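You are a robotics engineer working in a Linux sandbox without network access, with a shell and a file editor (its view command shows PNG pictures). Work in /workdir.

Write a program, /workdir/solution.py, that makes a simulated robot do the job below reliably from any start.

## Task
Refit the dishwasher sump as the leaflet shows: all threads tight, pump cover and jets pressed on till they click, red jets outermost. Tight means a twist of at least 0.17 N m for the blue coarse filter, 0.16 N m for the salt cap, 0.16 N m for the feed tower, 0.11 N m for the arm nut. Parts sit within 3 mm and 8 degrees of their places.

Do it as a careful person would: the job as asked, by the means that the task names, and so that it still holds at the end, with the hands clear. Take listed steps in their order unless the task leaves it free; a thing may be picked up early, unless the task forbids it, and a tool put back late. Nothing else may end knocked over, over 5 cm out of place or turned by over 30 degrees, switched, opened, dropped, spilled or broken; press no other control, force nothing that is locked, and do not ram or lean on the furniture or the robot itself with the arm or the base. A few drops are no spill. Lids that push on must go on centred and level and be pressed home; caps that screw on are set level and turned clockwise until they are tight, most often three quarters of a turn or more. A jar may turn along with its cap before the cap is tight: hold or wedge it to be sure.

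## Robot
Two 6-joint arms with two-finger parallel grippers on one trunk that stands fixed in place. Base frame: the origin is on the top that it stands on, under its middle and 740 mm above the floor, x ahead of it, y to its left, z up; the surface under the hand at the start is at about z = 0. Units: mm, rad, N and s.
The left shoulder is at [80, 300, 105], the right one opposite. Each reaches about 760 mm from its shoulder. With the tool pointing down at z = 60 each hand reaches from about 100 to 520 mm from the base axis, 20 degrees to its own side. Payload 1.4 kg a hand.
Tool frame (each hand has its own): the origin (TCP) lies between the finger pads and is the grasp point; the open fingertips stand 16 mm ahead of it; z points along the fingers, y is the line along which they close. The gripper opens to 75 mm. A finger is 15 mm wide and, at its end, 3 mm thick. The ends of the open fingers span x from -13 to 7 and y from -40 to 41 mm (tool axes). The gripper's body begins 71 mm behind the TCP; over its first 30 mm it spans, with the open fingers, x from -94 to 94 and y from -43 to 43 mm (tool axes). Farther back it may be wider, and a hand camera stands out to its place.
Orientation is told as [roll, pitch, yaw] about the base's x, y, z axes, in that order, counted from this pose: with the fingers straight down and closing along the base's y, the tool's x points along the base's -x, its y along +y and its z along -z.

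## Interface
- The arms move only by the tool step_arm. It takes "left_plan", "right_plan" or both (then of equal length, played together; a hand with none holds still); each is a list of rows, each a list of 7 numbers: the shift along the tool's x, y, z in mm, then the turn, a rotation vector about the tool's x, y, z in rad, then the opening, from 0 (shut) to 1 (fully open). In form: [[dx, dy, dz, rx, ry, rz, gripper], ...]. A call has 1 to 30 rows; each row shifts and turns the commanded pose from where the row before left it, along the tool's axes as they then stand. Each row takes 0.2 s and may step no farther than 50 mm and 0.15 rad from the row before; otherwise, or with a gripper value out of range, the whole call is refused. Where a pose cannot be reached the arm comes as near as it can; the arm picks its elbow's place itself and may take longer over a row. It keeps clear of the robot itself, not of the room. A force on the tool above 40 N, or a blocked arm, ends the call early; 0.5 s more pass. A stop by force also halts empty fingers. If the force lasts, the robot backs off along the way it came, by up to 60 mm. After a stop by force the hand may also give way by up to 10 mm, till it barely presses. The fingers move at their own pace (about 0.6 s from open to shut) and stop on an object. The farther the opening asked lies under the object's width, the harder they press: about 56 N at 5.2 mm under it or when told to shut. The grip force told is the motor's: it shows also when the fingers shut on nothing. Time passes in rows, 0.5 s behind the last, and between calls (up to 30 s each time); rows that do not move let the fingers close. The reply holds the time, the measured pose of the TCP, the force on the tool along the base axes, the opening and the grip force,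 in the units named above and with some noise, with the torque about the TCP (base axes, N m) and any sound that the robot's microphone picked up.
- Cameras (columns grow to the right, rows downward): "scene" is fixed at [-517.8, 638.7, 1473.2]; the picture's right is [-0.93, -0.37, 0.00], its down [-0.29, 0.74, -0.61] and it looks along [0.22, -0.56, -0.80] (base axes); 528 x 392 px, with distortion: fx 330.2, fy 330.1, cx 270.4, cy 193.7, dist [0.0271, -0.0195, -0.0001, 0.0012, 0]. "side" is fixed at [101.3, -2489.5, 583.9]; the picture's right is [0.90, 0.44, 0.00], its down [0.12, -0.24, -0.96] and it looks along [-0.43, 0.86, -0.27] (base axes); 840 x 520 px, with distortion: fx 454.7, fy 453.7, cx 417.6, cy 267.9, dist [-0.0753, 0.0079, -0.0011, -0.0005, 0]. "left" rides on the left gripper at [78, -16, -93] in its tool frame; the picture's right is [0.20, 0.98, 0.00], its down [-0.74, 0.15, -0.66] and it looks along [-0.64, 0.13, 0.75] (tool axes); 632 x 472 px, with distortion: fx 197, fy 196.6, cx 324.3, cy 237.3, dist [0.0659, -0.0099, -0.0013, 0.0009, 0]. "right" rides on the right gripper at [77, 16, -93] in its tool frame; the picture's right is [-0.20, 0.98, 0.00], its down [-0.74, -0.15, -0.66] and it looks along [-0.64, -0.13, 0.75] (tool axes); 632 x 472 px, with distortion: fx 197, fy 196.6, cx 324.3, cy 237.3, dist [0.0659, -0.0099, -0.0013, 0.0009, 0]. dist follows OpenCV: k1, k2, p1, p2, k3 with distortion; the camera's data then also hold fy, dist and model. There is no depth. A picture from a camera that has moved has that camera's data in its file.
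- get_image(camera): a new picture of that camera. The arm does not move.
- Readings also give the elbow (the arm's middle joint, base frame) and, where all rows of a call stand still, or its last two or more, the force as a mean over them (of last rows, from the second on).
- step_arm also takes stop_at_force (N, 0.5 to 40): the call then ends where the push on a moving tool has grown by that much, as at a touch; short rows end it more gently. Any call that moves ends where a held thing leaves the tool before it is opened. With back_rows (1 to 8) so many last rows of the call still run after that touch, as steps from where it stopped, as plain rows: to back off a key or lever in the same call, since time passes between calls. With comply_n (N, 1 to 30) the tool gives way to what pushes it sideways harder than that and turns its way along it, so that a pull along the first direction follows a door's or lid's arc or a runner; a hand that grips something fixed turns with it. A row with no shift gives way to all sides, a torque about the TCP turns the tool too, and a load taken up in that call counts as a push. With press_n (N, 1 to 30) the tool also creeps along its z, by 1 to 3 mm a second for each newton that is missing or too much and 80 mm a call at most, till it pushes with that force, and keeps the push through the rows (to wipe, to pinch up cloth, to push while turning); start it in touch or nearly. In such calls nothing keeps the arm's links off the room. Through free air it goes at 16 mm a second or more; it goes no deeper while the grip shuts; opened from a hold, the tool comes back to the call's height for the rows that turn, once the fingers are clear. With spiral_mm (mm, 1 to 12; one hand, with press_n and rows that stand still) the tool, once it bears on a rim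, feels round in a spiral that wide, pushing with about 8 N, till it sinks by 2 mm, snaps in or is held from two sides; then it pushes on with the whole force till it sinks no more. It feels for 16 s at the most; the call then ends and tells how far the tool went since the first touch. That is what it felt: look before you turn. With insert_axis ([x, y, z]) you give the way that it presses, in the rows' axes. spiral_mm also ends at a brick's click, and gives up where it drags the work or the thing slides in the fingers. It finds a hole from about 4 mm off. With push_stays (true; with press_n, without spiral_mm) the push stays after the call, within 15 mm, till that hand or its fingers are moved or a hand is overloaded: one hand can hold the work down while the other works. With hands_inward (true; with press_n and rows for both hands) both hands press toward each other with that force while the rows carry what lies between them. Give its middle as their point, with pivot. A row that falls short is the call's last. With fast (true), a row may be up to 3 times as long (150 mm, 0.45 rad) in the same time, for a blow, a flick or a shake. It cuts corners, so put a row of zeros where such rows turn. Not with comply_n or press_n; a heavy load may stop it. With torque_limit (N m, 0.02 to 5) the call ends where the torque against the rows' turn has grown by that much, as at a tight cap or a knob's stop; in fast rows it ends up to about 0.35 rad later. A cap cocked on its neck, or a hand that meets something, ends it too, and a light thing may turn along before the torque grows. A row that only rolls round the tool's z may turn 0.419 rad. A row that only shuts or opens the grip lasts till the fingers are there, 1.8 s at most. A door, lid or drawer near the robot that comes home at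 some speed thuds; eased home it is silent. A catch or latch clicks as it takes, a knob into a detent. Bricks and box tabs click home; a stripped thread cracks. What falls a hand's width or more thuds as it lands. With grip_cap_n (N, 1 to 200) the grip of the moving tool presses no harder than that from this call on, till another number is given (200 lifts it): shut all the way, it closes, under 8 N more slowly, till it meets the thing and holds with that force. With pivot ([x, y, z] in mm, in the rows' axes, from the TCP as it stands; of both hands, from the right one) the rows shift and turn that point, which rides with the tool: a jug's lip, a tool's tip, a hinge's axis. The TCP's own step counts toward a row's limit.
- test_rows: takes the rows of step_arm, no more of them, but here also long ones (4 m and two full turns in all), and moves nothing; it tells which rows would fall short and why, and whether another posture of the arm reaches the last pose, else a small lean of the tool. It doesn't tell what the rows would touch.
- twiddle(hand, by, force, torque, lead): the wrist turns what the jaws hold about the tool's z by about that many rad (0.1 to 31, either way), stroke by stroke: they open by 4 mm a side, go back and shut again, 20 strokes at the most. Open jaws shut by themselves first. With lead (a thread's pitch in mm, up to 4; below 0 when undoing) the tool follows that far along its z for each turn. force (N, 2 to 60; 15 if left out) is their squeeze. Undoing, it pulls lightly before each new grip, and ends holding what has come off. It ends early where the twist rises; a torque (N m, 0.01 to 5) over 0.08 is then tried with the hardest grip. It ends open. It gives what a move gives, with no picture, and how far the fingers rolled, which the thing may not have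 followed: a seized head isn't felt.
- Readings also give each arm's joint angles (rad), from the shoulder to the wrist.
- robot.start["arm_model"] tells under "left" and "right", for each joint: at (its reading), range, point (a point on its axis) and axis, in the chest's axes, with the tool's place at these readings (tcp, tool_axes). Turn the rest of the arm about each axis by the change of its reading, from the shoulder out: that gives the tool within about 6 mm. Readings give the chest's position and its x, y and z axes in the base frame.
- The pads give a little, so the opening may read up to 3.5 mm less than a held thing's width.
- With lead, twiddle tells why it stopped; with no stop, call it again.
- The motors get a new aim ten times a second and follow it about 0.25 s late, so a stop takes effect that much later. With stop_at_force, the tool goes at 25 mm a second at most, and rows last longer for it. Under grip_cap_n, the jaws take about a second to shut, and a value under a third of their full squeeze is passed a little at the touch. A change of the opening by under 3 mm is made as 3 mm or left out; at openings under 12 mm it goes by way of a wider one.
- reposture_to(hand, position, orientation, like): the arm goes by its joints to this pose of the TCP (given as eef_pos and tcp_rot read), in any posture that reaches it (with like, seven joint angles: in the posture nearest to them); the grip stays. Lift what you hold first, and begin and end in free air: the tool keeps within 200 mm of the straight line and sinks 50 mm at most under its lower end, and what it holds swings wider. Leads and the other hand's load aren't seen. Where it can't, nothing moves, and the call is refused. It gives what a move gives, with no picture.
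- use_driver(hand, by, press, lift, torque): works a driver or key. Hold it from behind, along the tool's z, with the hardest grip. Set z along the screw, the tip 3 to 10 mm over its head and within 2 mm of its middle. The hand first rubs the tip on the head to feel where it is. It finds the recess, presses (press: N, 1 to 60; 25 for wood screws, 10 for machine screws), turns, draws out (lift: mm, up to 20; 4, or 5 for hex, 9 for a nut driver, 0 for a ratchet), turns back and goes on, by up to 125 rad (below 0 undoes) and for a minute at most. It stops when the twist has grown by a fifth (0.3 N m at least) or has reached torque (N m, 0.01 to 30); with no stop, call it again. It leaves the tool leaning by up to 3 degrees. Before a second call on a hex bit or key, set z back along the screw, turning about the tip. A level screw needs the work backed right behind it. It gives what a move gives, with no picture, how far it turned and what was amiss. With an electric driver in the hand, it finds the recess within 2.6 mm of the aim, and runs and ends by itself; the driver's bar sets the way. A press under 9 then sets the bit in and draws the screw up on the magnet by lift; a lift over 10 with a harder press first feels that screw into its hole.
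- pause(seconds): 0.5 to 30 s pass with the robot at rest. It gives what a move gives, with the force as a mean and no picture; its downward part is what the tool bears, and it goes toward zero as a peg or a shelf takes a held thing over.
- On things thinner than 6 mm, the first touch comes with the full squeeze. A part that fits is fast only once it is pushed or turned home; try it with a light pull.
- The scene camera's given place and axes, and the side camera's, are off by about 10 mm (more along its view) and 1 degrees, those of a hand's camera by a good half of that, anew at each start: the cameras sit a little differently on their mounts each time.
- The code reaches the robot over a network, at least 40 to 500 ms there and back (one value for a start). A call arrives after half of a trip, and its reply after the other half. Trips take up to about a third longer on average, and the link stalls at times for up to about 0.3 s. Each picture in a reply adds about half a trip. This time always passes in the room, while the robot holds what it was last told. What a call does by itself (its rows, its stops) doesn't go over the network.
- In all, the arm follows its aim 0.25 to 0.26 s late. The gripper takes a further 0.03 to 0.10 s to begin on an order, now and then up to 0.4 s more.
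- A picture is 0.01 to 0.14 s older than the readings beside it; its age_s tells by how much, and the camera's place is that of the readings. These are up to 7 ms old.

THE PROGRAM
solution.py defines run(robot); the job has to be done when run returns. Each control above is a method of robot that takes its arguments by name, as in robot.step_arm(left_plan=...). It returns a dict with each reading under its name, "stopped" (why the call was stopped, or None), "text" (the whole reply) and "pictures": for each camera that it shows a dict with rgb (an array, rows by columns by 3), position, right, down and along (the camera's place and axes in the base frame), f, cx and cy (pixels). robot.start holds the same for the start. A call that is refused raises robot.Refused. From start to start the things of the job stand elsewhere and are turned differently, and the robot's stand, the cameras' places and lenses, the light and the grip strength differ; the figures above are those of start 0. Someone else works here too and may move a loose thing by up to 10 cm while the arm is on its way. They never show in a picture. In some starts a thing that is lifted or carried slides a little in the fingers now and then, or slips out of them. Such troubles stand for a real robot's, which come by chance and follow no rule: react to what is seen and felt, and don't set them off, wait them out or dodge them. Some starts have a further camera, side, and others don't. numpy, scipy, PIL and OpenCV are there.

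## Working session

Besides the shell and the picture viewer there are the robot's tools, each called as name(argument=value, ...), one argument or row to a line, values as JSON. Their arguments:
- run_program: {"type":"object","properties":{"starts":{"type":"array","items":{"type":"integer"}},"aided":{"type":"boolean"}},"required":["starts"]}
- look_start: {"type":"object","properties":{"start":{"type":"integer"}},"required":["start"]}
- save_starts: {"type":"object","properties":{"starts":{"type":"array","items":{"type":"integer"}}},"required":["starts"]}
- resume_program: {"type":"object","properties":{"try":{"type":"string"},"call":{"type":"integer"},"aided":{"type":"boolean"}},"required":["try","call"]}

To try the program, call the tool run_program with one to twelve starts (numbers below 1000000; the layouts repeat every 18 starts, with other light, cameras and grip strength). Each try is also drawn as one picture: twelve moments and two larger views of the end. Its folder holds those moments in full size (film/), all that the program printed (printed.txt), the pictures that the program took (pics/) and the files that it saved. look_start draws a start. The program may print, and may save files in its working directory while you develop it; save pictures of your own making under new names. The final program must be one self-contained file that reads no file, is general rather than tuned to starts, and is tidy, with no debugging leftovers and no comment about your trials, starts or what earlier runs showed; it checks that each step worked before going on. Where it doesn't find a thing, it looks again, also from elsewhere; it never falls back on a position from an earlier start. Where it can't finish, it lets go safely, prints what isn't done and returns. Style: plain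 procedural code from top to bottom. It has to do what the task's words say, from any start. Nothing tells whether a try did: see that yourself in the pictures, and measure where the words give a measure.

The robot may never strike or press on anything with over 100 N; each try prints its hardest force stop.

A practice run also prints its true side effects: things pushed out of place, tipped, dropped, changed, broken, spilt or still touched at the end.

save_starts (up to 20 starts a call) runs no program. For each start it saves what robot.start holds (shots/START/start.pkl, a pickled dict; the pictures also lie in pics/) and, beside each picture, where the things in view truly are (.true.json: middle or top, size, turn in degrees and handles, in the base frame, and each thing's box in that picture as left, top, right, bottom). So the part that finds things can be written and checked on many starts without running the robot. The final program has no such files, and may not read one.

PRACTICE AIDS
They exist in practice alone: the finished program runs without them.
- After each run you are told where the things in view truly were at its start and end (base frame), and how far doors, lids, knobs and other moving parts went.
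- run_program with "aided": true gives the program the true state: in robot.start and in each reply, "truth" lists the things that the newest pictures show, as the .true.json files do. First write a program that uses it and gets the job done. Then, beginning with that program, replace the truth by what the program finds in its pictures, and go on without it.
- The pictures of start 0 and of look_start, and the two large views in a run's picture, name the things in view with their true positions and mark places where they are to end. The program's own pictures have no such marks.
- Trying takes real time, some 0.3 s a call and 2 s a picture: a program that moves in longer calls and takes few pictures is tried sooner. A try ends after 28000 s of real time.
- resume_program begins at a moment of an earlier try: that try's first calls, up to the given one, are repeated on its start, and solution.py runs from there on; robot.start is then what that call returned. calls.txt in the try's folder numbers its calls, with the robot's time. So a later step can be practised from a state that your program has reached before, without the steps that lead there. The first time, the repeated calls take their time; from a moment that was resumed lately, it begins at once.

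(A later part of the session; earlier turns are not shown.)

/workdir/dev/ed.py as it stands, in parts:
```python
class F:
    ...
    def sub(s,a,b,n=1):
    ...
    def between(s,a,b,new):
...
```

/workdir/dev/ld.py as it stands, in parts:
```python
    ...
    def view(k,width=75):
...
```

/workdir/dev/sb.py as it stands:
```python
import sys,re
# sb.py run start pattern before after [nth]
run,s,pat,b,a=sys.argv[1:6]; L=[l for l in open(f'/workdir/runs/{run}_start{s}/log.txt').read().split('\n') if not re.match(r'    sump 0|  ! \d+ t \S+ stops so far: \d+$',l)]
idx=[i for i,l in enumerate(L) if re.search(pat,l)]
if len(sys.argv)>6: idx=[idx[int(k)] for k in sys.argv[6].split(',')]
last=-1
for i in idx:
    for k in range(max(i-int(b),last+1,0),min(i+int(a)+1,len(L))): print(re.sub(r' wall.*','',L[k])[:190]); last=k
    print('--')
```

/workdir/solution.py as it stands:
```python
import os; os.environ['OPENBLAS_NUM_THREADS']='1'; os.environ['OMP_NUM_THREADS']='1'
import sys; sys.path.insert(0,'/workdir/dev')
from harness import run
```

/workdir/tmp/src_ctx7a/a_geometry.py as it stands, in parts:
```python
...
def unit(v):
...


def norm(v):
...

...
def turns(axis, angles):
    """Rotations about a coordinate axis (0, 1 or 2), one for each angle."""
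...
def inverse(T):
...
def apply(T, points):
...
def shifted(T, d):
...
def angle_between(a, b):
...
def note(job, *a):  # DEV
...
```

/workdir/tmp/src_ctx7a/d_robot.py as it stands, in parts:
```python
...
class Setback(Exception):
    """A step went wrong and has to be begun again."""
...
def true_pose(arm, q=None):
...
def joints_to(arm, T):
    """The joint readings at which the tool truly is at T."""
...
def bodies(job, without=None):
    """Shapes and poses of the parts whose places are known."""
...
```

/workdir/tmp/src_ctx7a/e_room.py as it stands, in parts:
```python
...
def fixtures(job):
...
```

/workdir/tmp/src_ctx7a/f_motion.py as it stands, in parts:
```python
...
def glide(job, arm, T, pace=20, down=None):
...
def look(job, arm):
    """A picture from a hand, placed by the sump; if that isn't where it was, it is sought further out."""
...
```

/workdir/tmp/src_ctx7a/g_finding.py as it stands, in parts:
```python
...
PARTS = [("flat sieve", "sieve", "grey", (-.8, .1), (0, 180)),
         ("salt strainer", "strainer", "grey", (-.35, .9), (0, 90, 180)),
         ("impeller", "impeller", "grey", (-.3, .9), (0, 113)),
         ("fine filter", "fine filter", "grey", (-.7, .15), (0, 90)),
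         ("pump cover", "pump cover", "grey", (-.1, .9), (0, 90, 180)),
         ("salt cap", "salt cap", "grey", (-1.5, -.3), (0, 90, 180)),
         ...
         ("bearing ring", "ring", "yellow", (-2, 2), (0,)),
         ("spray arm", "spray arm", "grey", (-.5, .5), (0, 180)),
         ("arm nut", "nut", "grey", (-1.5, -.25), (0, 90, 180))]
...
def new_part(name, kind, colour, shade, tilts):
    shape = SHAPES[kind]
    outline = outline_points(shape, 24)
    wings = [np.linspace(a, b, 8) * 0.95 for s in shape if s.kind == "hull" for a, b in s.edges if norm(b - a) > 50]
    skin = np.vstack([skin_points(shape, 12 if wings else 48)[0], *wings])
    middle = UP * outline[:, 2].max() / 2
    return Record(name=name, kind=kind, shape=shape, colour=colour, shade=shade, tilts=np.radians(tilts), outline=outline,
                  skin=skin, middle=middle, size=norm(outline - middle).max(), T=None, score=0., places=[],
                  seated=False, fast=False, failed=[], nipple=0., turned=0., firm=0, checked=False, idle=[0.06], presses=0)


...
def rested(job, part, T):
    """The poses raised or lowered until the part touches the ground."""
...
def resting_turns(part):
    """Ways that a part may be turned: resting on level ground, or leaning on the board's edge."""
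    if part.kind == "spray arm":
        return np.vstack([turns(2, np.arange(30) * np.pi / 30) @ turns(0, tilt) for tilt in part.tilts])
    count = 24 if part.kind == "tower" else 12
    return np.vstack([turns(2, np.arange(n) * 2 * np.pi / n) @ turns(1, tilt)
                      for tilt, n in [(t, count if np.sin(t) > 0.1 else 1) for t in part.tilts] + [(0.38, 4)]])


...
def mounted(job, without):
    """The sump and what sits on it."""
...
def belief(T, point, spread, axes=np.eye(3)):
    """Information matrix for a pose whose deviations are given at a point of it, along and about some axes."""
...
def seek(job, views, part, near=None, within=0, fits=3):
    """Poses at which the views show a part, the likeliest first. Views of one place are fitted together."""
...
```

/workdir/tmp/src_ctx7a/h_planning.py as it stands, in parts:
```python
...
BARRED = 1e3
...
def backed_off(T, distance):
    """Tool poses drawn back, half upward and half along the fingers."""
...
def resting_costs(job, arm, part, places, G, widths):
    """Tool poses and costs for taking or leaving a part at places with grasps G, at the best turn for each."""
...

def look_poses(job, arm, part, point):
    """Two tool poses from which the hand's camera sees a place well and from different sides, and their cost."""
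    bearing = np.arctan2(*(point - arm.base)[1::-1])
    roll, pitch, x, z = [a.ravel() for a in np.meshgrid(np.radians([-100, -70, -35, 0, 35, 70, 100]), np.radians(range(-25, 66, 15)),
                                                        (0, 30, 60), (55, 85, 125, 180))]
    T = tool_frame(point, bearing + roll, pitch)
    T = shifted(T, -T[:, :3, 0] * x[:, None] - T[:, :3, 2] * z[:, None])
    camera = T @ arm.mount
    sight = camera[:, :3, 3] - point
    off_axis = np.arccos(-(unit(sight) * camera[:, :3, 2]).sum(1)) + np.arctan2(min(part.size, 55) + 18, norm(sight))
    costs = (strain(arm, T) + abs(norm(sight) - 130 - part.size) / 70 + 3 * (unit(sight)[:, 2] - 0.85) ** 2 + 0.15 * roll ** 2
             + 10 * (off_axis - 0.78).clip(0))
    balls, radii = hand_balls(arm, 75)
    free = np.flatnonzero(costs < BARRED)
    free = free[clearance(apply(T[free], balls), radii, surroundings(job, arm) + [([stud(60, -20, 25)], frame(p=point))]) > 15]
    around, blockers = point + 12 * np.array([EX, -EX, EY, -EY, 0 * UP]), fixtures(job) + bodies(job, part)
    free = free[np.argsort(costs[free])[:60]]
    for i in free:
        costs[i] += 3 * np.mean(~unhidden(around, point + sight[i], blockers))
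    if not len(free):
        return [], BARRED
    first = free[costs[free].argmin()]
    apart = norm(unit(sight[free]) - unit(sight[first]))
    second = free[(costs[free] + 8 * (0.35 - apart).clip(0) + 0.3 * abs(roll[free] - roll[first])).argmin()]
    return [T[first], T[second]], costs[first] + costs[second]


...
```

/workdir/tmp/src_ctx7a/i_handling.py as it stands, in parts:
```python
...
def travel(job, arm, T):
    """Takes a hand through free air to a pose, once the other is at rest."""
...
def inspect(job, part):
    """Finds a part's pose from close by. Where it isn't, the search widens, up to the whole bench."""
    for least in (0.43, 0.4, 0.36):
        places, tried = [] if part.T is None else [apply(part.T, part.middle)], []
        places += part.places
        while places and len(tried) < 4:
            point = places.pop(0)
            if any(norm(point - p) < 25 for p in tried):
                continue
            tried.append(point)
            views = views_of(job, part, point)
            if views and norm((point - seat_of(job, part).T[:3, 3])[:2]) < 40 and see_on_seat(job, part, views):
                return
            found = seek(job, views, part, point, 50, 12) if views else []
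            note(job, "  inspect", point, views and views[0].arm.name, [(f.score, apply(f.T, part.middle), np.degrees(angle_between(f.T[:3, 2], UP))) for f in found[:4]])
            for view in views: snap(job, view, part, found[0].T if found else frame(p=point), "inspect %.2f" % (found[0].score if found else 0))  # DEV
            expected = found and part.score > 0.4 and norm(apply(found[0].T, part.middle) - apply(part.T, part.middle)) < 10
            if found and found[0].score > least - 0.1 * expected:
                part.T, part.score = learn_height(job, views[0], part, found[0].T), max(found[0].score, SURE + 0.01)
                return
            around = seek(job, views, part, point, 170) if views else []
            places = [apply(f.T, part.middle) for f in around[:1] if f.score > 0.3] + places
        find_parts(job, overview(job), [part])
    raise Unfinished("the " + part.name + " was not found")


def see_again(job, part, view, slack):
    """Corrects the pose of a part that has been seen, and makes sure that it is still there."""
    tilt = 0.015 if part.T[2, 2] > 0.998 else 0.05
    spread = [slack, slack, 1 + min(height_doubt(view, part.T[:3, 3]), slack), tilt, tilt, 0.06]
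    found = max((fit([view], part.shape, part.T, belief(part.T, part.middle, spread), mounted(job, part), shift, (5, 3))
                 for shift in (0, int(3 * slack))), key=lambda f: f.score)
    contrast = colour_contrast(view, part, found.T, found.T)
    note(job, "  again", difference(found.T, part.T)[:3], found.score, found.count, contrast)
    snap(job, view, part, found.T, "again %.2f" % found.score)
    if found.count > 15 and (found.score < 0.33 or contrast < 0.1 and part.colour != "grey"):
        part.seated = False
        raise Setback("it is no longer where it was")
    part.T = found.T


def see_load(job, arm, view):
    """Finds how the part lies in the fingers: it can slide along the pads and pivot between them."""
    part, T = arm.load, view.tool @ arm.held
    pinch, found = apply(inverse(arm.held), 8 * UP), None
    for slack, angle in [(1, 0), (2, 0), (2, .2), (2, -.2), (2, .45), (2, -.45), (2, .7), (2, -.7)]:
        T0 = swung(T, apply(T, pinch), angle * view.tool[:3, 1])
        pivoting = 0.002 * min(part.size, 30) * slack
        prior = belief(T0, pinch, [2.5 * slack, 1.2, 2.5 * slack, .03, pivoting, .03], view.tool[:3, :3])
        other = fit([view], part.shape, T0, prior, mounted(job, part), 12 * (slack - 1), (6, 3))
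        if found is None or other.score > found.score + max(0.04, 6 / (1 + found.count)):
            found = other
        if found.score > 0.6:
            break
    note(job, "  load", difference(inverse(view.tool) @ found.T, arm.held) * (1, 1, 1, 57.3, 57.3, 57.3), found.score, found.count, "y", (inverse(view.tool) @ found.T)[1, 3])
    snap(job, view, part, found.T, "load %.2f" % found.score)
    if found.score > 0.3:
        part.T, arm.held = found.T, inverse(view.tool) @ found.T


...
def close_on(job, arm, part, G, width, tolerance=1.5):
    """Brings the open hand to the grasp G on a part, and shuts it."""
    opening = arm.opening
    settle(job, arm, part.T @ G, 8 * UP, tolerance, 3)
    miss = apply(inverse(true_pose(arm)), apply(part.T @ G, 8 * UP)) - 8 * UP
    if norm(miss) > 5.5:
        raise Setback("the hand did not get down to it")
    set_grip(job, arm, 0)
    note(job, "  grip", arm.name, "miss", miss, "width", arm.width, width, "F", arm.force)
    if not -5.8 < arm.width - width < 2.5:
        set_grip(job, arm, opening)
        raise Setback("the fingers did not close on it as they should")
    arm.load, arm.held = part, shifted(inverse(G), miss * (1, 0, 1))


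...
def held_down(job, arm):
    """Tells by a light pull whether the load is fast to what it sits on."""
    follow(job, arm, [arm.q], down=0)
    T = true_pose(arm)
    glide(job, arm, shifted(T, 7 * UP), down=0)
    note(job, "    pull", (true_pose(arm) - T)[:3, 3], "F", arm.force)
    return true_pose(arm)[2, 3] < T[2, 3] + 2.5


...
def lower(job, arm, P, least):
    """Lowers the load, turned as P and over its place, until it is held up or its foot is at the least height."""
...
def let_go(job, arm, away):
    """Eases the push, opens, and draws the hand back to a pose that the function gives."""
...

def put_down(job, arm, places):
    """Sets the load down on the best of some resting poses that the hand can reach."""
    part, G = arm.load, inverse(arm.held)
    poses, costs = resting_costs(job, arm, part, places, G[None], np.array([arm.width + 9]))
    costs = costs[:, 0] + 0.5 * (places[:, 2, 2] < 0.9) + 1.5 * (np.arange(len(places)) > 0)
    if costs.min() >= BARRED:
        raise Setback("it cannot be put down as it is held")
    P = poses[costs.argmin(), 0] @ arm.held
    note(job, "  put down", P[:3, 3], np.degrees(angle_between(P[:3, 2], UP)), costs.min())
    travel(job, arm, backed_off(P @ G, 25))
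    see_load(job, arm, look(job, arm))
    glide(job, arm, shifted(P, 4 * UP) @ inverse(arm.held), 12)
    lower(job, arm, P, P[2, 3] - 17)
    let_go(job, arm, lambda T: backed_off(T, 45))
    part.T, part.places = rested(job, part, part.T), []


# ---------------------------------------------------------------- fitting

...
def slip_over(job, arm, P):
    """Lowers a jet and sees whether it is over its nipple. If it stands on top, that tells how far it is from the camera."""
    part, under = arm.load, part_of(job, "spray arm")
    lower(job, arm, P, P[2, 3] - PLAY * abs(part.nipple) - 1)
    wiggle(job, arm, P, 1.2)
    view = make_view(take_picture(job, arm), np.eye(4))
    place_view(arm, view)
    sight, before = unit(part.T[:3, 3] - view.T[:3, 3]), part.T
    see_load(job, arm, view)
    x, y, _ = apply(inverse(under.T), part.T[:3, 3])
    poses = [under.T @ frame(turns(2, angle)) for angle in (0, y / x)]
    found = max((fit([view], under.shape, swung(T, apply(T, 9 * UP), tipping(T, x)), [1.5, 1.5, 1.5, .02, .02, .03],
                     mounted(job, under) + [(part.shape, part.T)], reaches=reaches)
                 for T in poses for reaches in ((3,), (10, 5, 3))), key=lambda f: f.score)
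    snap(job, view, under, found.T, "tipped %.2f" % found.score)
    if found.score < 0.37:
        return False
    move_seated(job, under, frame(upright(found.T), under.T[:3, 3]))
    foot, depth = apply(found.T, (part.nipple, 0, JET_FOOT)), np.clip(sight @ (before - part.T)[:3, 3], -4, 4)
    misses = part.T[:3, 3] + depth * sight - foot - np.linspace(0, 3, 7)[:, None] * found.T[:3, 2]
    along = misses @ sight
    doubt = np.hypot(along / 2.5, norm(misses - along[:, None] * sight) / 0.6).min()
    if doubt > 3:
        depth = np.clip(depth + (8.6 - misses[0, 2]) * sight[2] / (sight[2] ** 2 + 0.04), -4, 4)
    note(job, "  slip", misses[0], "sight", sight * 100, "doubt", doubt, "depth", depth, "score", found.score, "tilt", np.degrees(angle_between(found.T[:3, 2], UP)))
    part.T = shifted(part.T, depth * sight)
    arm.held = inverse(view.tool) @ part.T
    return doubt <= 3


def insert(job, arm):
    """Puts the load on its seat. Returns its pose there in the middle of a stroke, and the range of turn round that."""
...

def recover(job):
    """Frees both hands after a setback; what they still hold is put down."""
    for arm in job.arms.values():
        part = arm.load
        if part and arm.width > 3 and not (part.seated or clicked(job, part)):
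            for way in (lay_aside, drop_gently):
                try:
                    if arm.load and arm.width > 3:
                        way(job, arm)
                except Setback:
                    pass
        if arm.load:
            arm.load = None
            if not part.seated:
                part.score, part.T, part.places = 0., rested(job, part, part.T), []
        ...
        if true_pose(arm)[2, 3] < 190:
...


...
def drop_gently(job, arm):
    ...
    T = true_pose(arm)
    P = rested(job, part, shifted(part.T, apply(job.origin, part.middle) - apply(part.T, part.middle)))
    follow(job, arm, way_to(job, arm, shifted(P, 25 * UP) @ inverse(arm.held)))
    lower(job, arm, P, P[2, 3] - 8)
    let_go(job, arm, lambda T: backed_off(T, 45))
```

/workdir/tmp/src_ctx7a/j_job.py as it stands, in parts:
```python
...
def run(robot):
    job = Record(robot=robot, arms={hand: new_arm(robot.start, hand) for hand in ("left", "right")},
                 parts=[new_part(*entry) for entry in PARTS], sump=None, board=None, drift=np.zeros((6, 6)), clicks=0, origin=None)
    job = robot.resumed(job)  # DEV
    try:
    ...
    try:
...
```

```bash
cd /workdir; python dev/sb.py 019 30 SETBACK 62 0 | head -32; echo; python dev/sb.py 019 41 SETBACK 58 0 2 | head -40
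```

```text
      #115 p117 tipped 0.66: mine-true [-1.2 -1.9 -1.3] true [422.0, 159.0, 119.0] tilt 4 yaw -88.0 [97.0, 141.0]
  slip [-0.4 -0.2 2.1] sight [75.3 -35.4 -55.5] doubt 0.40 depth 0.25 score 0.66 tilt 3.42
    press 9 [-2.1 -1.7 -3.4] F [-0.5 -0.7 9.0] 0
    press 14 [-2.2 -1.5 -4.1] F [0.6 -1.1 12.0] 0
  ! 616 t 1091.2 heard: snap
    press 19 [-4.0 -1.5 -5.8] F [0.9 -1.0 16.7] 1
  support [-1.3 -2.5 -0.3 -0.0 0.1 -1.6] 0.63 210 2
      #116 p118 support 0.63: mine-true [-1.2 -2.5 -1.0] true [422.0, 160.0, 119.0] tilt 0 yaw -90.0 [106.0, 131.0]
  on seat snug [-0.4 -0.1 0.7] 0.68 free [-0.5 0.1 0.7] 1.12 0.68 73 miss 0.37
      #117 p118 seat 0.68: mine-true [-1.7 -2.7 0.5] true [422.0, 92.0, 131.0] tilt 0 yaw 112.0 [122.0, 140.0]
KEEP 620
PART spray arm call 620 t 1094.50
PART green jet call 620 t 1094.50
  inspect [413.0 -87.8 20.7] left ((0.69 [412.1 -87.9 20.4] 0.24) (0.68 [412.1 -87.9 20.4] 0.24) (0.68 [412.1 -87.9 20.4] 0.23) (0.68 [412.1 -87.9 20.4] 0.16))
      #118 p120 inspect 0.69: mine-true [-0.8 -4.0 0.4] true [413.0, -86.0, 20.0] tilt 0 yaw 169.0 [11.0, 29.0]
      #119 p120 inspect 0.69: mine-true [-0.8 -4.0 0.4] true [413.0, -86.0, 20.0] tilt 0 yaw 169.0 [11.0, 29.0]
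  plan left 2.64 lean 20.00 15.80 joints (-0.84 0.91 0.87 1.01 -0.01 -0.06) False
  again [0.7 2.3 0.1] 0.69 67 0.70
      #120 p121 again 0.69: mine-true [-0.1 -1.6 0.5] true [413.0, -86.0, 20.0] tilt 0 yaw 169.0 [11.0, 29.0]
  again [-0.0 0.4 0.3] 0.62 76 0.60
      #121 p122 again 0.62: mine-true [-0.2 -1.2 0.7] true [413.0, -86.0, 20.0] tilt 0 yaw 169.0 [11.0, 29.0]
  grip left miss [0.1 0.3 1.5] width 14.40 15.80 F [-1.5 0.4 1.7]
  load [-0.8 -0.4 -2.1 0.1 -0.0 -0.0] 0.58 55 y -0.42
      #122 p123 load 0.58: mine-true [-0.9 -2.2 0.4] true [408.0, -81.0, 55.0] tilt 1 yaw 169.0 [46.0, 64.0]
  load [7.5 0.2 -7.8 0.2 25.8 -0.1] 0.61 62 y -0.23
      #123 p124 load 0.61: mine-true [-7.5 -0.5 4.6] true [424.0, 229.0, 148.0] tilt 4 yaw -153.0 [139.0, 158.0]
  support [-1.0 -1.9 -0.2 -0.0 0.2 0.3] 0.67 273 2
      #124 p124 support 0.67: mine-true [-0.8 -1.9 -0.9] true [422.0, 160.0, 119.0] tilt 0 yaw -90.0 [106.0, 131.0]
  hover [-0.4 0.7 12.2] 3.27 rim 8.60 bearing 2.50
    lower 5.15 [4.0 -0.1 10.2] F [0.5 0.5 3.5]
    wiggle 1.20 [1.3 0.7 8.9] F [1.7 -0.4 4.9]
  load [-0.2 0.1 0.4 0.3 0.2 -0.3] 0.48 61 y -0.16

  load [0.9 0.6 -0.6 0.2 0.2 0.4] 0.65 44 y 0.64
      #133 p137 load 0.65: mine-true [-0.7 -3.9 0.1] true [520.0, -207.0, 50.0] tilt 136 yaw -64.0 [35.0, 64.0]
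  put down [270.4 -69.3 18.9] 90.00 0.61
  load [-0.1 -0.1 0.2 0.3 0.3 0.2] 0.60 44 y 0.50
      #134 p138 load 0.60: mine-true [0.1 -2.2 1.0] true [262.0, -78.0, 39.0] tilt 88 yaw -51.0 [28.0, 51.0]
    lower -5.24 [0.1 1.0 -0.5] F [-6.2 -7.0 11.3]
  inspect [277.3 -61.5 19.0] right ((0.66 [278.7 -60.9 19.3] 90.27) (0.66 [278.7 -60.9 19.3] 90.28) (0.66 [278.8 -60.9 19.2] 90.26) (0.66 [278.7 -60.9 19.2] 90.28))
      #135 p140 inspect 0.66: mine-true [-2.0 -2.1 0.3] true [271.0, -67.0, 19.0] tilt 90 yaw -47.0 [8.0, 30.0]
      #136 p140 inspect 0.66: mine-true [-2.0 -2.1 0.3] true [271.0, -67.0, 19.0] tilt 90 yaw -47.0 [8.0, 30.0]
  plan left 4.22 lean 70.00 15.80 joints (-0.78 0.65 1.44 1.10 0.36 -1.52) False
  again [-1.2 -0.6 1.3] 0.70 71 0.79
      #137 p141 again 0.70: mine-true [-3.2 -2.7 1.5] true [271.0, -67.0, 19.0] tilt 90 yaw -47.0 [8.0, 30.0]
  again [-0.4 -1.1 0.8] 0.70 87 0.77
      #138 p142 again 0.70: mine-true [-3.6 -3.8 2.3] true [271.0, -67.0, 19.0] tilt 90 yaw -47.0 [8.0, 30.0]
  grip left miss [1.0 -0.6 -1.2] width 14.60 15.80 F [-1.2 1.7 1.0]
  load [-0.9 -0.4 0.2 0.1 -0.0 -0.4] 0.70 68 y -0.37
      #139 p143 load 0.70: mine-true [-1.6 -1.4 1.9] true [274.0, -65.0, 56.0] tilt 90 yaw -47.0 [45.0, 67.0]
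  load [-0.0 0.0 -0.0 0.1 0.4 -0.1] 0.70 68 y -0.34
      #140 p144 load 0.70: mine-true [-2.1 0.7 -0.7] true [420.0, 226.0, 146.0] tilt 4 yaw -162.0 [136.0, 155.0]
  support [-0.1 0.8 -1.0 0.6 -0.0 1.1] 0.60 285 2
      #141 p144 support 0.60: mine-true [-0.0 0.7 -1.7] true [422.0, 159.0, 119.0] tilt 0 yaw -89.0 [106.0, 131.0]
  hover [0.2 0.2 11.3] 3.49 rim 8.60 bearing 2.50
    lower 4.35 [1.8 -0.6 7.0] F [-1.1 0.1 0.1]
    wiggle 1.20 [-1.2 -0.2 4.1] F [3.0 -1.1 4.6]
  load [-0.0 0.0 -0.0 -0.1 0.1 0.3] 0.69 57 y -0.31
      #142 p145 load 0.69: mine-true [-2.7 -0.9 -1.2] true [421.0, 229.0, 136.0] tilt 4 yaw -162.0 [127.0, 146.0]
      #143 p145 tipped 0.62: mine-true [-1.7 -1.0 -2.4] true [422.0, 160.0, 119.0] tilt 4 yaw -87.0 [97.0, 141.0]
  slip [1.9 0.5 9.0] sight [97.9 -14.6 13.9] doubt 9.58 depth -0.93 score 0.62 tilt 3.02
  support [0.3 0.1 0.1 0.5 -0.1 0.2] 0.58 311 2
      #144 p146 support 0.58: mine-true [0.3 0.0 -0.6] true [422.0, 159.0, 119.0] tilt 0 yaw -88.0 [106.0, 131.0]
  hover [-0.0 0.5 11.7] 3.21 rim 8.60 bearing 2.50
    lower 4.67 [1.3 0.9 5.4] F [-1.0 0.7 1.1]
    lower -2.33 [4.0 0.5 5.0] F [1.2 0.8 2.6]
    wiggle 1.20 [-0.6 0.7 3.4] F [0.6 0.1 3.1]
  load [-0.2 0.1 0.5 -0.1 0.2 0.2] 0.68 54 y -0.31
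      #145 p147 load 0.68: mine-true [-2.9 -0.9 -0.8] true [421.0, 229.0, 136.0] tilt 4 yaw -161.0 [127.0, 146.0]
      #146 p147 tipped 0.61: mine-true [-0.4 -1.6 -1.9] true [422.0, 160.0, 119.0] tilt 4 yaw -87.0 [97.0, 141.0]
  slip [1.5 1.3 8.8] sight [98.0 -13.5 14.6] doubt 9.54 depth -0.99 score 0.61 tilt 3.01
  support [-1.1 -0.2 -0.2 0.5 0.4 -0.6] 0.56 323 2
      #147 p148 support 0.56: mine-true [-0.9 -0.3 -0.9] true [422.0, 159.0, 119.0] tilt 0 yaw -86.0 [106.0, 131.0]
```

```bash
cd /workdir; for s in 21 24 27 28 30 33 36 41 47 49 53; do echo $s $(grep -c -E "heard" runs/019_start$s/log.txt) $(grep -E "heard" runs/019_start$s/log.txt | sed 's/.*heard//' | sort | uniq -c | tr '\n' ';'); done; ls runs/019_start30 runs/019_start30/* | head -30; cat dev/dbg.py | head -80
```

```text
21 5 2 : snap; 2 : snap | stops so far: 1; 1 : snap | stops so far: 1 | stopped in row 1 (right hand): the arm was blocked; the commanded pose is now the measured one;
24 5 4 : snap; 1 : snap | stops so far: 2 | stopped in row 5 (right hand): the arm was blocked; the commanded pose is now the measured one;
27 5 2 : snap; 2 : snap | stops so far: 1; 1 : snap | stops so far: 1 | stopped in row 1 (right hand): the arm was blocked; the commanded pose is now the measured one;
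28 5 5 : snap;
30 5 5 : snap;
33 5 5 : snap;
36 5 5 : snap;
41 5 5 : snap;
47 5 5 : snap;
49 5 5 : snap;
53 5 5 : snap;
runs/019_start30/calls.txt
runs/019_start30/film.png
runs/019_start30/job120.pkl
runs/019_start30/job150.pkl
runs/019_start30/job24.pkl
runs/019_start30/job241.pkl
runs/019_start30/job292.pkl
runs/019_start30/job381.pkl
runs/019_start30/job408.pkl
runs/019_start30/job444.pkl
runs/019_start30/job47.pkl
runs/019_start30/job594.pkl
runs/019_start30/job620.pkl
runs/019_start30/job68.pkl
runs/019_start30/job719.pkl
runs/019_start30/job748.pkl
runs/019_start30/job778.pkl
runs/019_start30/job91.pkl
runs/019_start30/log.txt
runs/019_start30/printed.txt
runs/019_start30/solution.py

runs/019_start30:
calls.txt
film
film.png
job120.pkl
job150.pkl
job24.pkl
job241.pkl
import sys; sys.path.insert(0,'/workdir/src')
from f_motion import *
import pickle,time,os
np.set_printoptions(precision=1,suppress=True,linewidth=200)
class Spy:
    """wraps robot: logs every call to log.txt"""
    def __init__(s,robot): s.r=robot; s.start=robot.start; s.Refused=robot.Refused; s.n=0; s.truth={}; s.note_truth(robot.start); s.f=open('log.txt','w'); s.pics=0; s.t=robot.start.get('t',0)
    def note_truth(s,r):
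        for t in r.get('truth') or []:
            if 'tilt' in t and t['size'][0]<300: s.truth[t['name']+(str(round(t['centre'][0]/15))+','+str(round(t['centre'][1]/15)) if 'jet' in t['name'] else '')]=t
    def say(s,*a): print(*a,file=s.f,flush=True)
    def __getattr__(s,m):
        def f(**k):
            r=getattr(s.r,m)(**k); s.n+=1; s.note_truth(r); s.t=r.get('t',s.t)
            if m=='get_image': s.pics+=1
            else:
                ex=[l for l in r['text'].split('\n') if l and not l.startswith(('t:','left_','right_','chest','left joints','right joints','head','stops so far'))]
                if ex: s.say('  !',s.n,'t',s.t,' | '.join(ex))
            return r
        return f
def overlay(view,items,P,size,n=300):
    eye=view.T[:3,3]; d=np.asarray(P,float)-eye; D=norm(d); d/=D
    u=unit(np.cross(d,UP)); w=np.cross(d,u); gg=(np.mgrid[0:n,0:n]-n/2)*size/n
    uv=project(view,P+gg[1][...,None]*u+gg[0][...,None]*w).astype(np.float32)
    im=cv2.remap(view.rgb,uv[...,0],uv[...,1],cv2.INTER_CUBIC)
    for k,(s,T) in enumerate(items):
        for q in apply(T,visible_edges(view,s,T,[o for j,o in enumerate(items) if j!=k])[0])-eye:
            if q@d>10: cv2.circle(im,tuple(((np.array([q@u,q@w])/(q@d)*D*n/size+n/2)*16).astype(int).clip(-99999,99999).tolist()),13,(255,0,255),-1,cv2.LINE_AA,4)
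    return im
def sheet(ims,cols,name='/workdir/tmp/a.png',labels=None):
    H=max(i.shape[0] for i in ims);W=max(i.shape[1] for i in ims); o=np.zeros(((len(ims)+cols-1)//cols*H,cols*W,3),np.uint8)
    for k,i in enumerate(ims):
        i=np.ascontiguousarray(i).copy()
        if labels: cv2.putText(i,str(labels[k]),(4,14),0,0.45,(0,0,0),3); cv2.putText(i,str(labels[k]),(4,14),0,0.45,(255,255,0),1)
        o[k//cols*H:k//cols*H+i.shape[0],k%cols*W:k%cols*W+i.shape[1]]=i
    cv2.imwrite(name,o[...,::-1])
```

```bash
cd /workdir; cat dev/sn.py; cat dev/ld.py; cat dev/q1.py; python dev/sn.py 019 6 30:120-131
```

```text
import sys,glob,cv2,numpy as np
# sn.py run cols start:first-last ...
run=sys.argv[1]; cols=int(sys.argv[2]); ims=[]
for a in sys.argv[3:]:
    s,rs=a.split(':')
    for r in rs.split(','):
        lo,hi=(r.split('-')*2)[:2]
        for k in range(int(lo),int(hi)+1):
            for f in glob.glob(f'/workdir/runs/{run}_start{s}/snaps/{k:03d}_*'):
                im=cv2.imread(f); cv2.putText(im,s,(3,im.shape[0]-5),0,0.45,(0,0,255),1); ims.append(im)
H,W=ims[0].shape[:2]; o=np.zeros(((len(ims)+cols-1)//cols*H,cols*W,3),np.uint8)
for k,i in enumerate(ims): o[k//cols*H:k//cols*H+H,k%cols*W:k%cols*W+W]=i
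cv2.imwrite('/workdir/tmp/a.png',o)
from n1 import *
import glob
def run_data(run,call):
    job=pickle.load(open(f'/workdir/runs/{run}/job{call}.pkl','rb')); job.robot=None
    names=sorted([os.path.basename(f)[:-4] for f in glob.glob(f'/workdir/runs/{run}/pics/*.png')],key=lambda n:int(n.split('_')[0])); names=[n for n in names if int(n.split('_')[0])>0]
    fresh=[new_part(*e) for e in PARTS]
    for p,q in zip(job.parts,fresh):
        for k,v in q.__dict__.items():
            if k in ('shape','tilts','outline','skin','middle','size','shade') or k not in p.__dict__: p.__dict__[k]=v
    def view(k,width=75):
        v,arm=load(names[k-1],job,run,width); locate_view(job,arm,v); return v
    return job,view
from ld import *
job,view=run_data('019_start44',411); sa=part_of(job,'spray arm'); vs=[view(84),view(85)]
print(fmt(sa.T[:3,3]),sa.T[2,2],sa.score)
fs=seek(job,vs,sa,apply(sa.T,sa.middle),50,12); ims=[]
for f in fs[:14]: print('%.2f'%f.score,fmt(apply(f.T,sa.middle)),'%.0f'%np.degrees(angle_between(f.T[:3,2],UP)),f.count)
T=rested(job,sa,frame(turns(2,np.radians(-99)),(172,-317,0)))
for seed in range(4):
    f=fit_resting(job,vs,sa,T,[],seed); print('true start %.2f'%f.score,fmt(apply(f.T,sa.middle)))
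for g in (fs[0],f): ims+=[overlay(v,[(sa.shape,g.T)],apply(g.T,sa.middle)+(0,50,0),260,500) for v in vs]
sheet(ims,2)
```

View /workdir/tmp/a.png

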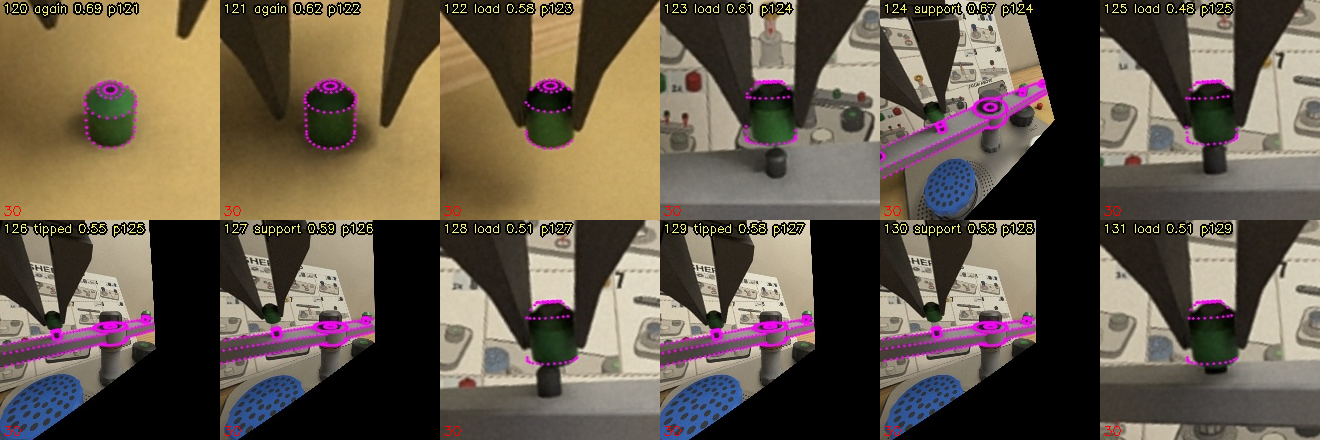

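```bash
cd /workdir; cat > dev/q2.py <<'E'
import glob,re,sys,numpy as np
for f in sorted(sum([glob.glob(f'/workdir/runs/{r}_start*/log.txt') for r in sys.argv[1:]],[])):
    L=open(f).read().split('\n'); cur=''; lasttilt=None
    for i,l in enumerate(L):
        if l.startswith('PART'): cur=l[5:l.find(' call')]
        m=re.match(r'  load \[(.*?)\] (\S+) (\d+)',l)
        if m:
            d=np.array(m[1].split(),float)
            if np.linalg.norm(d[:3])>4.5 or abs(d[4])>6 or float(m[2])<0.42:
                print(f.split('/')[-2],cur,d,m[2],m[3],re.sub(r'true \[.*?\] tilt','tilt',L[i+1].strip())[:80].replace('mine-true','e'))
E
python dev/q2.py 019 018
```

```text
019_start21 red jet [ 0.8  0.1 -1.5 -0.3 12.4  0.2] 0.57 40 #139 p139 load 0.57: mine-tilt 3 yaw -27.0 [115.0, 134.0]
019_start28 red jet [ 0.3  0.1 -0.7  0.  -0.1 -0. ] 0.41 44 #136 p133 load 0.41: mine-tilt 3 yaw -34.0 [116.0, 135.0]
019_start30 green jet [ 7.5  0.2 -7.8  0.2 25.8 -0.1] 0.61 62 #123 p124 load 0.61: mine-tilt 4 yaw -153.0 [139.0, 158.0]
019_start47 green jet [ 0.5 -0.3 -0.7 -0.1 -0.2  0.1] 0.41 46 #120 p127 load 0.41: mine-tilt 3 yaw -151.0 [119.0, 138.0]
019_start53 coarse filter [ 0.   0.3  0.6  0.3 -0.3  0.6] 0.40 258 #55 p67 load 0.40: mine-tilt 77 yaw -129.0 [17.0, 91.0]
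```

```bash
cd /workdir; ls runs | tr '\n' ' '; python dev/q2.py 017 016 015 014 013| head -50; cat dev/n1.py | head -30
```

```text
002_start1 003_start0 004_start0 005_start0 006_start1 006_start11 006_start12 006_start13 006_start14 006_start16 006_start17 006_start2 006_start4 006_start5 006_start6 006_start7 007_start0 008_start8 009_start8 010_start8 011_start8 012_start8 013_start8 014_start8 014_start9 015_start18 015_start19 015_start20 015_start22 015_start23 015_start25 015_start26 015_start29 015_start31 015_start32 015_start34 015_start35 016_start25 017_start25 018_start25 019_start21 019_start24 019_start27 019_start28 019_start30 019_start33 019_start36 019_start41 019_start44 019_start47 019_start49 019_start53 015_start18 fine filter [ 0.9 -0.1  4.9  0.1 -0.1 -0. ] 0.55 234 #28 p41 load 0.55: mine-tilt 0 yaw 55.0 [57.0, 99.0]
015_start18 coarse filter [ 3.9  1.6 -1.4 -1.4 11.2  0.6] 0.56 121 #52 p77 load 0.56: mine-tilt 1 yaw -168.0 [49.0, 102.0]
015_start19 coarse filter [ 2.9  1.4 -3.  -0.7 11.7  0.3] 0.61 126 #72 p120 load 0.61: mine-tilt 0 yaw 117.0 [49.0, 101.0]
015_start20 feed tower [ 0.3 -0.5 -1.1 -0.   0.3 -0.2] 0.41 374 #78 p114 load 0.41: mine-tilt 91 yaw -138.0 [29.0, 79.0]
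015_start34 coarse filter [-30.5  -1.2  10.5   0.1 -40.9   0.2] 0.28 92 #89 p149 load 0.28: mine-tilt 82 yaw -173.0 [-16.0, 62.0]
015_start34 arm nut [-1.2 -0.1  0.2 -0.5 -6.9  0.1] 0.65 95 #142 p205 load 0.65: mine-tilt 4 yaw 120.0 [143.0, 166.0]
015_start35 coarse filter [-7.1  2.2  6.9 -1.7 -6.7  1.9] 0.48 153 #78 p139 load 0.48: mine-tilt 82 yaw -134.0 [34.0, 105.0]
015_start35 bearing ring [-0.9 -0.3  2.6  0.3  9.1 -0.2] 0.67 101 #102 p164 load 0.67: mine-tilt 0 yaw -140.0 [171.0, 181.0]
017_start25 green jet [ 3.5  0.7 -3.8 -1.1 24.3  0.8] 0.57 69 #13 p10 load 0.57: mine-tilt 1 yaw -65.0 [120.0, 138.0]
017_start25 green jet [-2.5  0.3  3.8  0.2  1.  -0.1] 0.59 54 #27 p20 load 0.59: mine-tilt 4 yaw -165.0 [127.0, 146.0]
017_start25 green jet [-0.3 -0.9  3.   0.1 17.9  0.1] 0.66 57 #42 p33 load 0.66: mine-tilt 0 yaw 151.0 [49.0, 67.0]
017_start25 green jet [ 3.3 -0.1 -3.2 -0.1 19.6  0.1] 0.58 51 #66 p52 load 0.58: mine-tilt 5 yaw -178.0 [119.0, 139.0]
017_start25 green jet [-3.7  0.4  4.6 -0.  -0.8  0.1] 0.58 51 #88 p69 load 0.58: mine-tilt 6 yaw -134.0 [175.0, 195.0]
017_start25 green jet [ 0.7 -0.  -0.1  0.3 18.  -0.2] 0.58 55 #104 p83 load 0.58: mine-tilt 5 yaw -142.0 [127.0, 147.0]
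017_start25 green jet [ 3.   0.4 -2.6 -0.4 19.6  0.3] 0.52 60 #127 p101 load 0.52: mine-tilt 2 yaw -88.0 [120.0, 138.0]
017_start25 red jet [ 0.5 -0.2  1.3  0.2 10.6 -0.1] 0.73 57 #146 p117 load 0.73: mine-tilt 1 yaw 26.0 [47.0, 65.0]
from harness import *
import json
job=pickle.load(open('/workdir/runs/016_start25/job774.pkl','rb')); job.robot=None
NOM={'left':frame(Rotation.from_matrix(np.array([[.2,.98,0],[-.74,.15,-.66],[-.64,.13,.75]]).T).as_matrix(),(78,-16,-93)),
     'right':frame(Rotation.from_matrix(np.array([[-.2,.98,0],[-.74,-.15,-.66],[-.64,-.13,.75]]).T).as_matrix(),(77,16,-93))}
def load(n,job,run='016_start25',width=15):
    hand=n.split('_')[1]; d=json.load(open(f'/workdir/runs/{run}/pics/{n}.json'))
    d['rgb']=cv2.imread(f'/workdir/runs/{run}/pics/{n}.png')[...,::-1]; arm=job.arms[hand]
    C=frame(Rotation.from_matrix(np.array([d[k] for k in ('right','down','along')]).T).as_matrix(),d['position'])
    arm.q=joints_for(arm.base,C@inverse(NOM[hand])); arm.width=width
    v=make_view(d,np.eye(4)); place_view(arm,v); return v,arm
if __name__=='__main__':
  sa=part_of(job,'spray arm'); ims=[]
  for n,w in [('773_left',75),('775_left',20),('782_left',20),('818_right',15),('830_right',27),('845_left',15),('859_left',27),('861_left',75),('864_left',75),('866_left',75),('868_left',75),('905_left',15),('917_left',27)]:
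    v,arm=load(n,job,width=w)
    f=fit([v],SUMP,job.sump,[5,5,5,.02,.02,.02],bodies(job),16,(8,4))
    v.T=job.sump@inverse(f.T)@v.T; v.blockers=[(v.blockers[0][0],job.sump@inverse(f.T)@v.tool)]
    others=mounted(job,sa)
    best=max((fit([v],sa.shape,sa.T@frame(turns(2,a)),[4,4,4,.02,.02,.1],others,reaches=(12,6,3),seed=s) for a in (0,.25) for s in range(3)),key=lambda f:f.score)
    out=[]
    for x in NIPPLES:
        T=best.T@frame(p=(x,0,0)); s=unit(T[:3,3]-v.T[:3,3]); u=unit(np.cross(s,UP)); w_=np.cross(u,s); A=np.array([u,w_,s]).T
        g=fit([v],[stud(3.8,15.7,24.5)],T,belief(T,20*UP,[3,3,.1,.001,.001,.001],A),others,reaches=(4,3))
        if g.count and g.score>.5: out.append('%d: %s %.2f/%d d%d'%(x,fmt(((g.T-T)[:3,3]@A)[:2]),g.score,g.count,norm(T[:3,3]-v.T[:3,3]))); ims.append(overlay(v,[(sa.shape,best.T)],apply(T,20*UP),40,200))
    print(n,'sump %.2f/%d'%(f.score,f.count),'arm %.2f/%d'%(best.score,best.count),fmt(best.T[:3,3]-apply(job.sump,(*TOWER_SEAT,106))),*out,sep=' | ')
  sheet(ims[:28],7)
```

```bash
cd /workdir; cp solution.py dev/stub.py; cat dev/ed.py; cat > /tmp/e1.py <<'E'
import sys; sys.path.insert(0,'/workdir/dev')
from ed import *
g=F('src/g_finding.py')
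g.sub('("spray arm", "spray arm", "grey", (-.5, .5), (0, 180))','("spray arm", "spray arm", "grey", (-.5, .5), (0,))')
g.sub('return np.vstack([turns(2, np.arange(30) * np.pi / 30) @ turns(0, tilt) for tilt in part.tilts])','return turns(2, np.arange(30) * np.pi / 30)')
g.sub('seated=False, fast=False, failed=[], nipple=0.,','seated=False, fast=False, setbacks=0, failed=[], nipple=0.,')
h=F('src/h_planning.py')
h.sub('''             + 10 * (off_axis - 0.78).clip(0))
''','''             + 10 * (off_axis - 0.78).clip(0) + 0.6 * min(part.setbacks, 3) * job.rng.random(len(T)))
''')
h.sub('''    around, blockers = point + 12 * np.array([EX, -EX, EY, -EY, 0 * UP]), fixtures(job) + bodies(job, part)
''','''    around = point + np.array([(x, y, z) for x, y in ((12, 0), (-12, 0), (0, 12), (0, -12), (0, 0)) for z in (0, -4)])
    blockers = fixtures(job) + bodies(job, part)
''')
h.sub('''def look_poses(job, arm, part, point):
    """Two tool poses from which the hand's camera sees a place well and from different sides, and their cost."""''','''def look_poses(job, arm, part, point):
    """Two tool poses from which the hand's camera sees a place well and from different sides, and their cost.

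    After setbacks with a part the choice is varied, so that a misleading view is not taken again and again.
    """''')
i=F('src/i_handling.py')
i.sub('''            found = seek(job, views, part, point, 50, 12) if views else []
''','''            found = seek(job, views, part, point, 50, 12) if views else []
            if found and 0.3 < found[0].score < 0.55:
                found = sorted(found + seek(job, views, part, apply(found[0].T, part.middle), 25, 40), key=lambda f: -f.score)
''')
i.sub('''    found = max((fit([view], part.shape, part.T, belief(part.T, part.middle, spread), mounted(job, part), shift, (5, 3))
                 for shift in (0, int(3 * slack))), key=lambda f: f.score)
''','''    others = mounted(job, part) + [([BOARD], shifted(job.board, -3 * UP))]
    found = max((fit([view], part.shape, part.T, belief(part.T, part.middle, spread), others, shift, (5, 3))
                 for shift in (0, int(3 * slack))), key=lambda f: f.score)
''')
i.sub('''        if found is None or other.score > found.score + max(0.04, 6 / (1 + found.count)):
''','''        other.score -= 6 * abs(angle) / max(part.size, 20)
        if found is None or other.score > found.score + max(0.04, 6 / (1 + found.count)):
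''')
i.sub('''    if norm(miss) > 5.5:
''','''    if norm(miss) > 3: note(job, "  far", miss, "q", arm.q * 100, "want", joints_to(arm, part.T @ G) * 100, "aim", arm.aim * 100, "F", arm.force)  # DEV
    if norm(miss) > 5.5:
''')
i.between('def put_down(job, arm, places):','# ---------------------------------------------------------------- fitting','''def set_down(job, arm, P):
    """Lowers the load from over a resting pose until the ground bears it, and lets go."""
    part = arm.load
    glide(job, arm, shifted(P, 4 * UP) @ inverse(arm.held), 12)
    lower(job, arm, P, P[2, 3] - 17)
    let_go(job, arm, lambda T: backed_off(T, 45))
    part.T, part.places = rested(job, part, part.T), []


def put_down(job, arm, places):
    """Sets the load down on the best of some resting poses that the hand can reach, or nearly reach."""
    part, G = arm.load, inverse(arm.held)
    for rise in (0, 2, 5):
        poses, costs = resting_costs(job, arm, part, shifted(places, rise * UP), G[None], np.array([arm.width + 9]))
        costs = costs[:, 0] + 0.5 * (places[:, 2, 2] < 0.9) + 1.5 * (np.arange(len(places)) > 0)
        if costs.min() < BARRED:
            P = poses[costs.argmin(), 0] @ arm.held
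            note(job, "  put down", rise, P[:3, 3], np.degrees(angle_between(P[:3, 2], UP)), costs.min())
            travel(job, arm, backed_off(P @ G, 25))
            see_load(job, arm, look(job, arm))
            set_down(job, arm, P)
            return
    raise Setback("it cannot be put down as it is held")


''')
i.sub('''    T = true_pose(arm)
    P = rested(job, part, shifted(part.T, apply(job.origin''','''    P = rested(job, part, shifted(part.T, apply(job.origin''')
i.sub('''    lower(job, arm, P, P[2, 3] - 8)
    let_go(job, arm, lambda T: backed_off(T, 45))
''','''    set_down(job, arm, P)
''')
i.sub('''    sight, before = unit(part.T[:3, 3] - view.T[:3, 3]), part.T''','''    sight, before = unit(part.T[:3, 3] - view.T[:3, 3]), part.T''')
j=F('src/j_job.py')
j.sub('''            recover(job)
            upset = True''','''            part.setbacks, upset = part.setbacks + 1, True
            recover(job)''')
j.sub('''                 parts=[new_part(*entry) for entry in PARTS], sump=None, board=None, drift=np.zeros((6, 6)), clicks=0, origin=None)''',
'''                 parts=[new_part(*entry) for entry in PARTS], sump=None, board=None, drift=np.zeros((6, 6)), clicks=0,
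                 origin=None, rng=np.random.default_rng(0))''')
E
python /tmp/e1.py; git diff --stat 2>/dev/null | tail -1; grep -n "def put_down" -A22 src/i_handling.py; grep -n "fitting" src/i_handling.py
```

```text
class F:
    def __init__(s,f): s.p='/workdir/'+f; s.s=open(s.p).read()
    def sub(s,a,b,n=1):
        assert s.s.count(a)==n,(s.p,a,s.s.count(a)); s.s=s.s.replace(a,b); s.w(); return s
    def between(s,a,b,new):
        i=s.s.index(a); j=s.s.index(b,i) if b else len(s.s); s.s=s.s[:i]+new+s.s[j:]; s.w(); return s
    def w(s): open(s.p,'w').write(s.s)
261:def put_down(job, arm, places):
262-    """Sets the load down on the best of some resting poses that the hand can reach, or nearly reach."""
263-    part, G = arm.load, inverse(arm.held)
264-    for rise in (0, 2, 5):
265-        poses, costs = resting_costs(job, arm, part, shifted(places, rise * UP), G[None], np.array([arm.width + 9]))
266-        costs = costs[:, 0] + 0.5 * (places[:, 2, 2] < 0.9) + 1.5 * (np.arange(len(places)) > 0)
267-        if costs.min() < BARRED:
268-            P = poses[costs.argmin(), 0] @ arm.held
269-            note(job, "  put down", rise, P[:3, 3], np.degrees(angle_between(P[:3, 2], UP)), costs.min())
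270-            travel(job, arm, backed_off(P @ G, 25))
271-            see_load(job, arm, look(job, arm))
272-            set_down(job, arm, P)
273-            return
274-    raise Setback("it cannot be put down as it is held")
275-
276-
277-# ---------------------------------------------------------------- fitting
278-
279-
280-def wiggle(job, arm, P, radius):
281-    """Rubs the load round a small circle, so that it drops over the rim that holds it up."""
282-    T = shifted(P, (arm.load.T[2, 3] - P[2, 3]) * UP) @ inverse(arm.held)
283-    circle = np.vstack([radius * SPINS[::3, :3, 0], radius * EX, 0 * EX])
277:# ---------------------------------------------------------------- fitting
```

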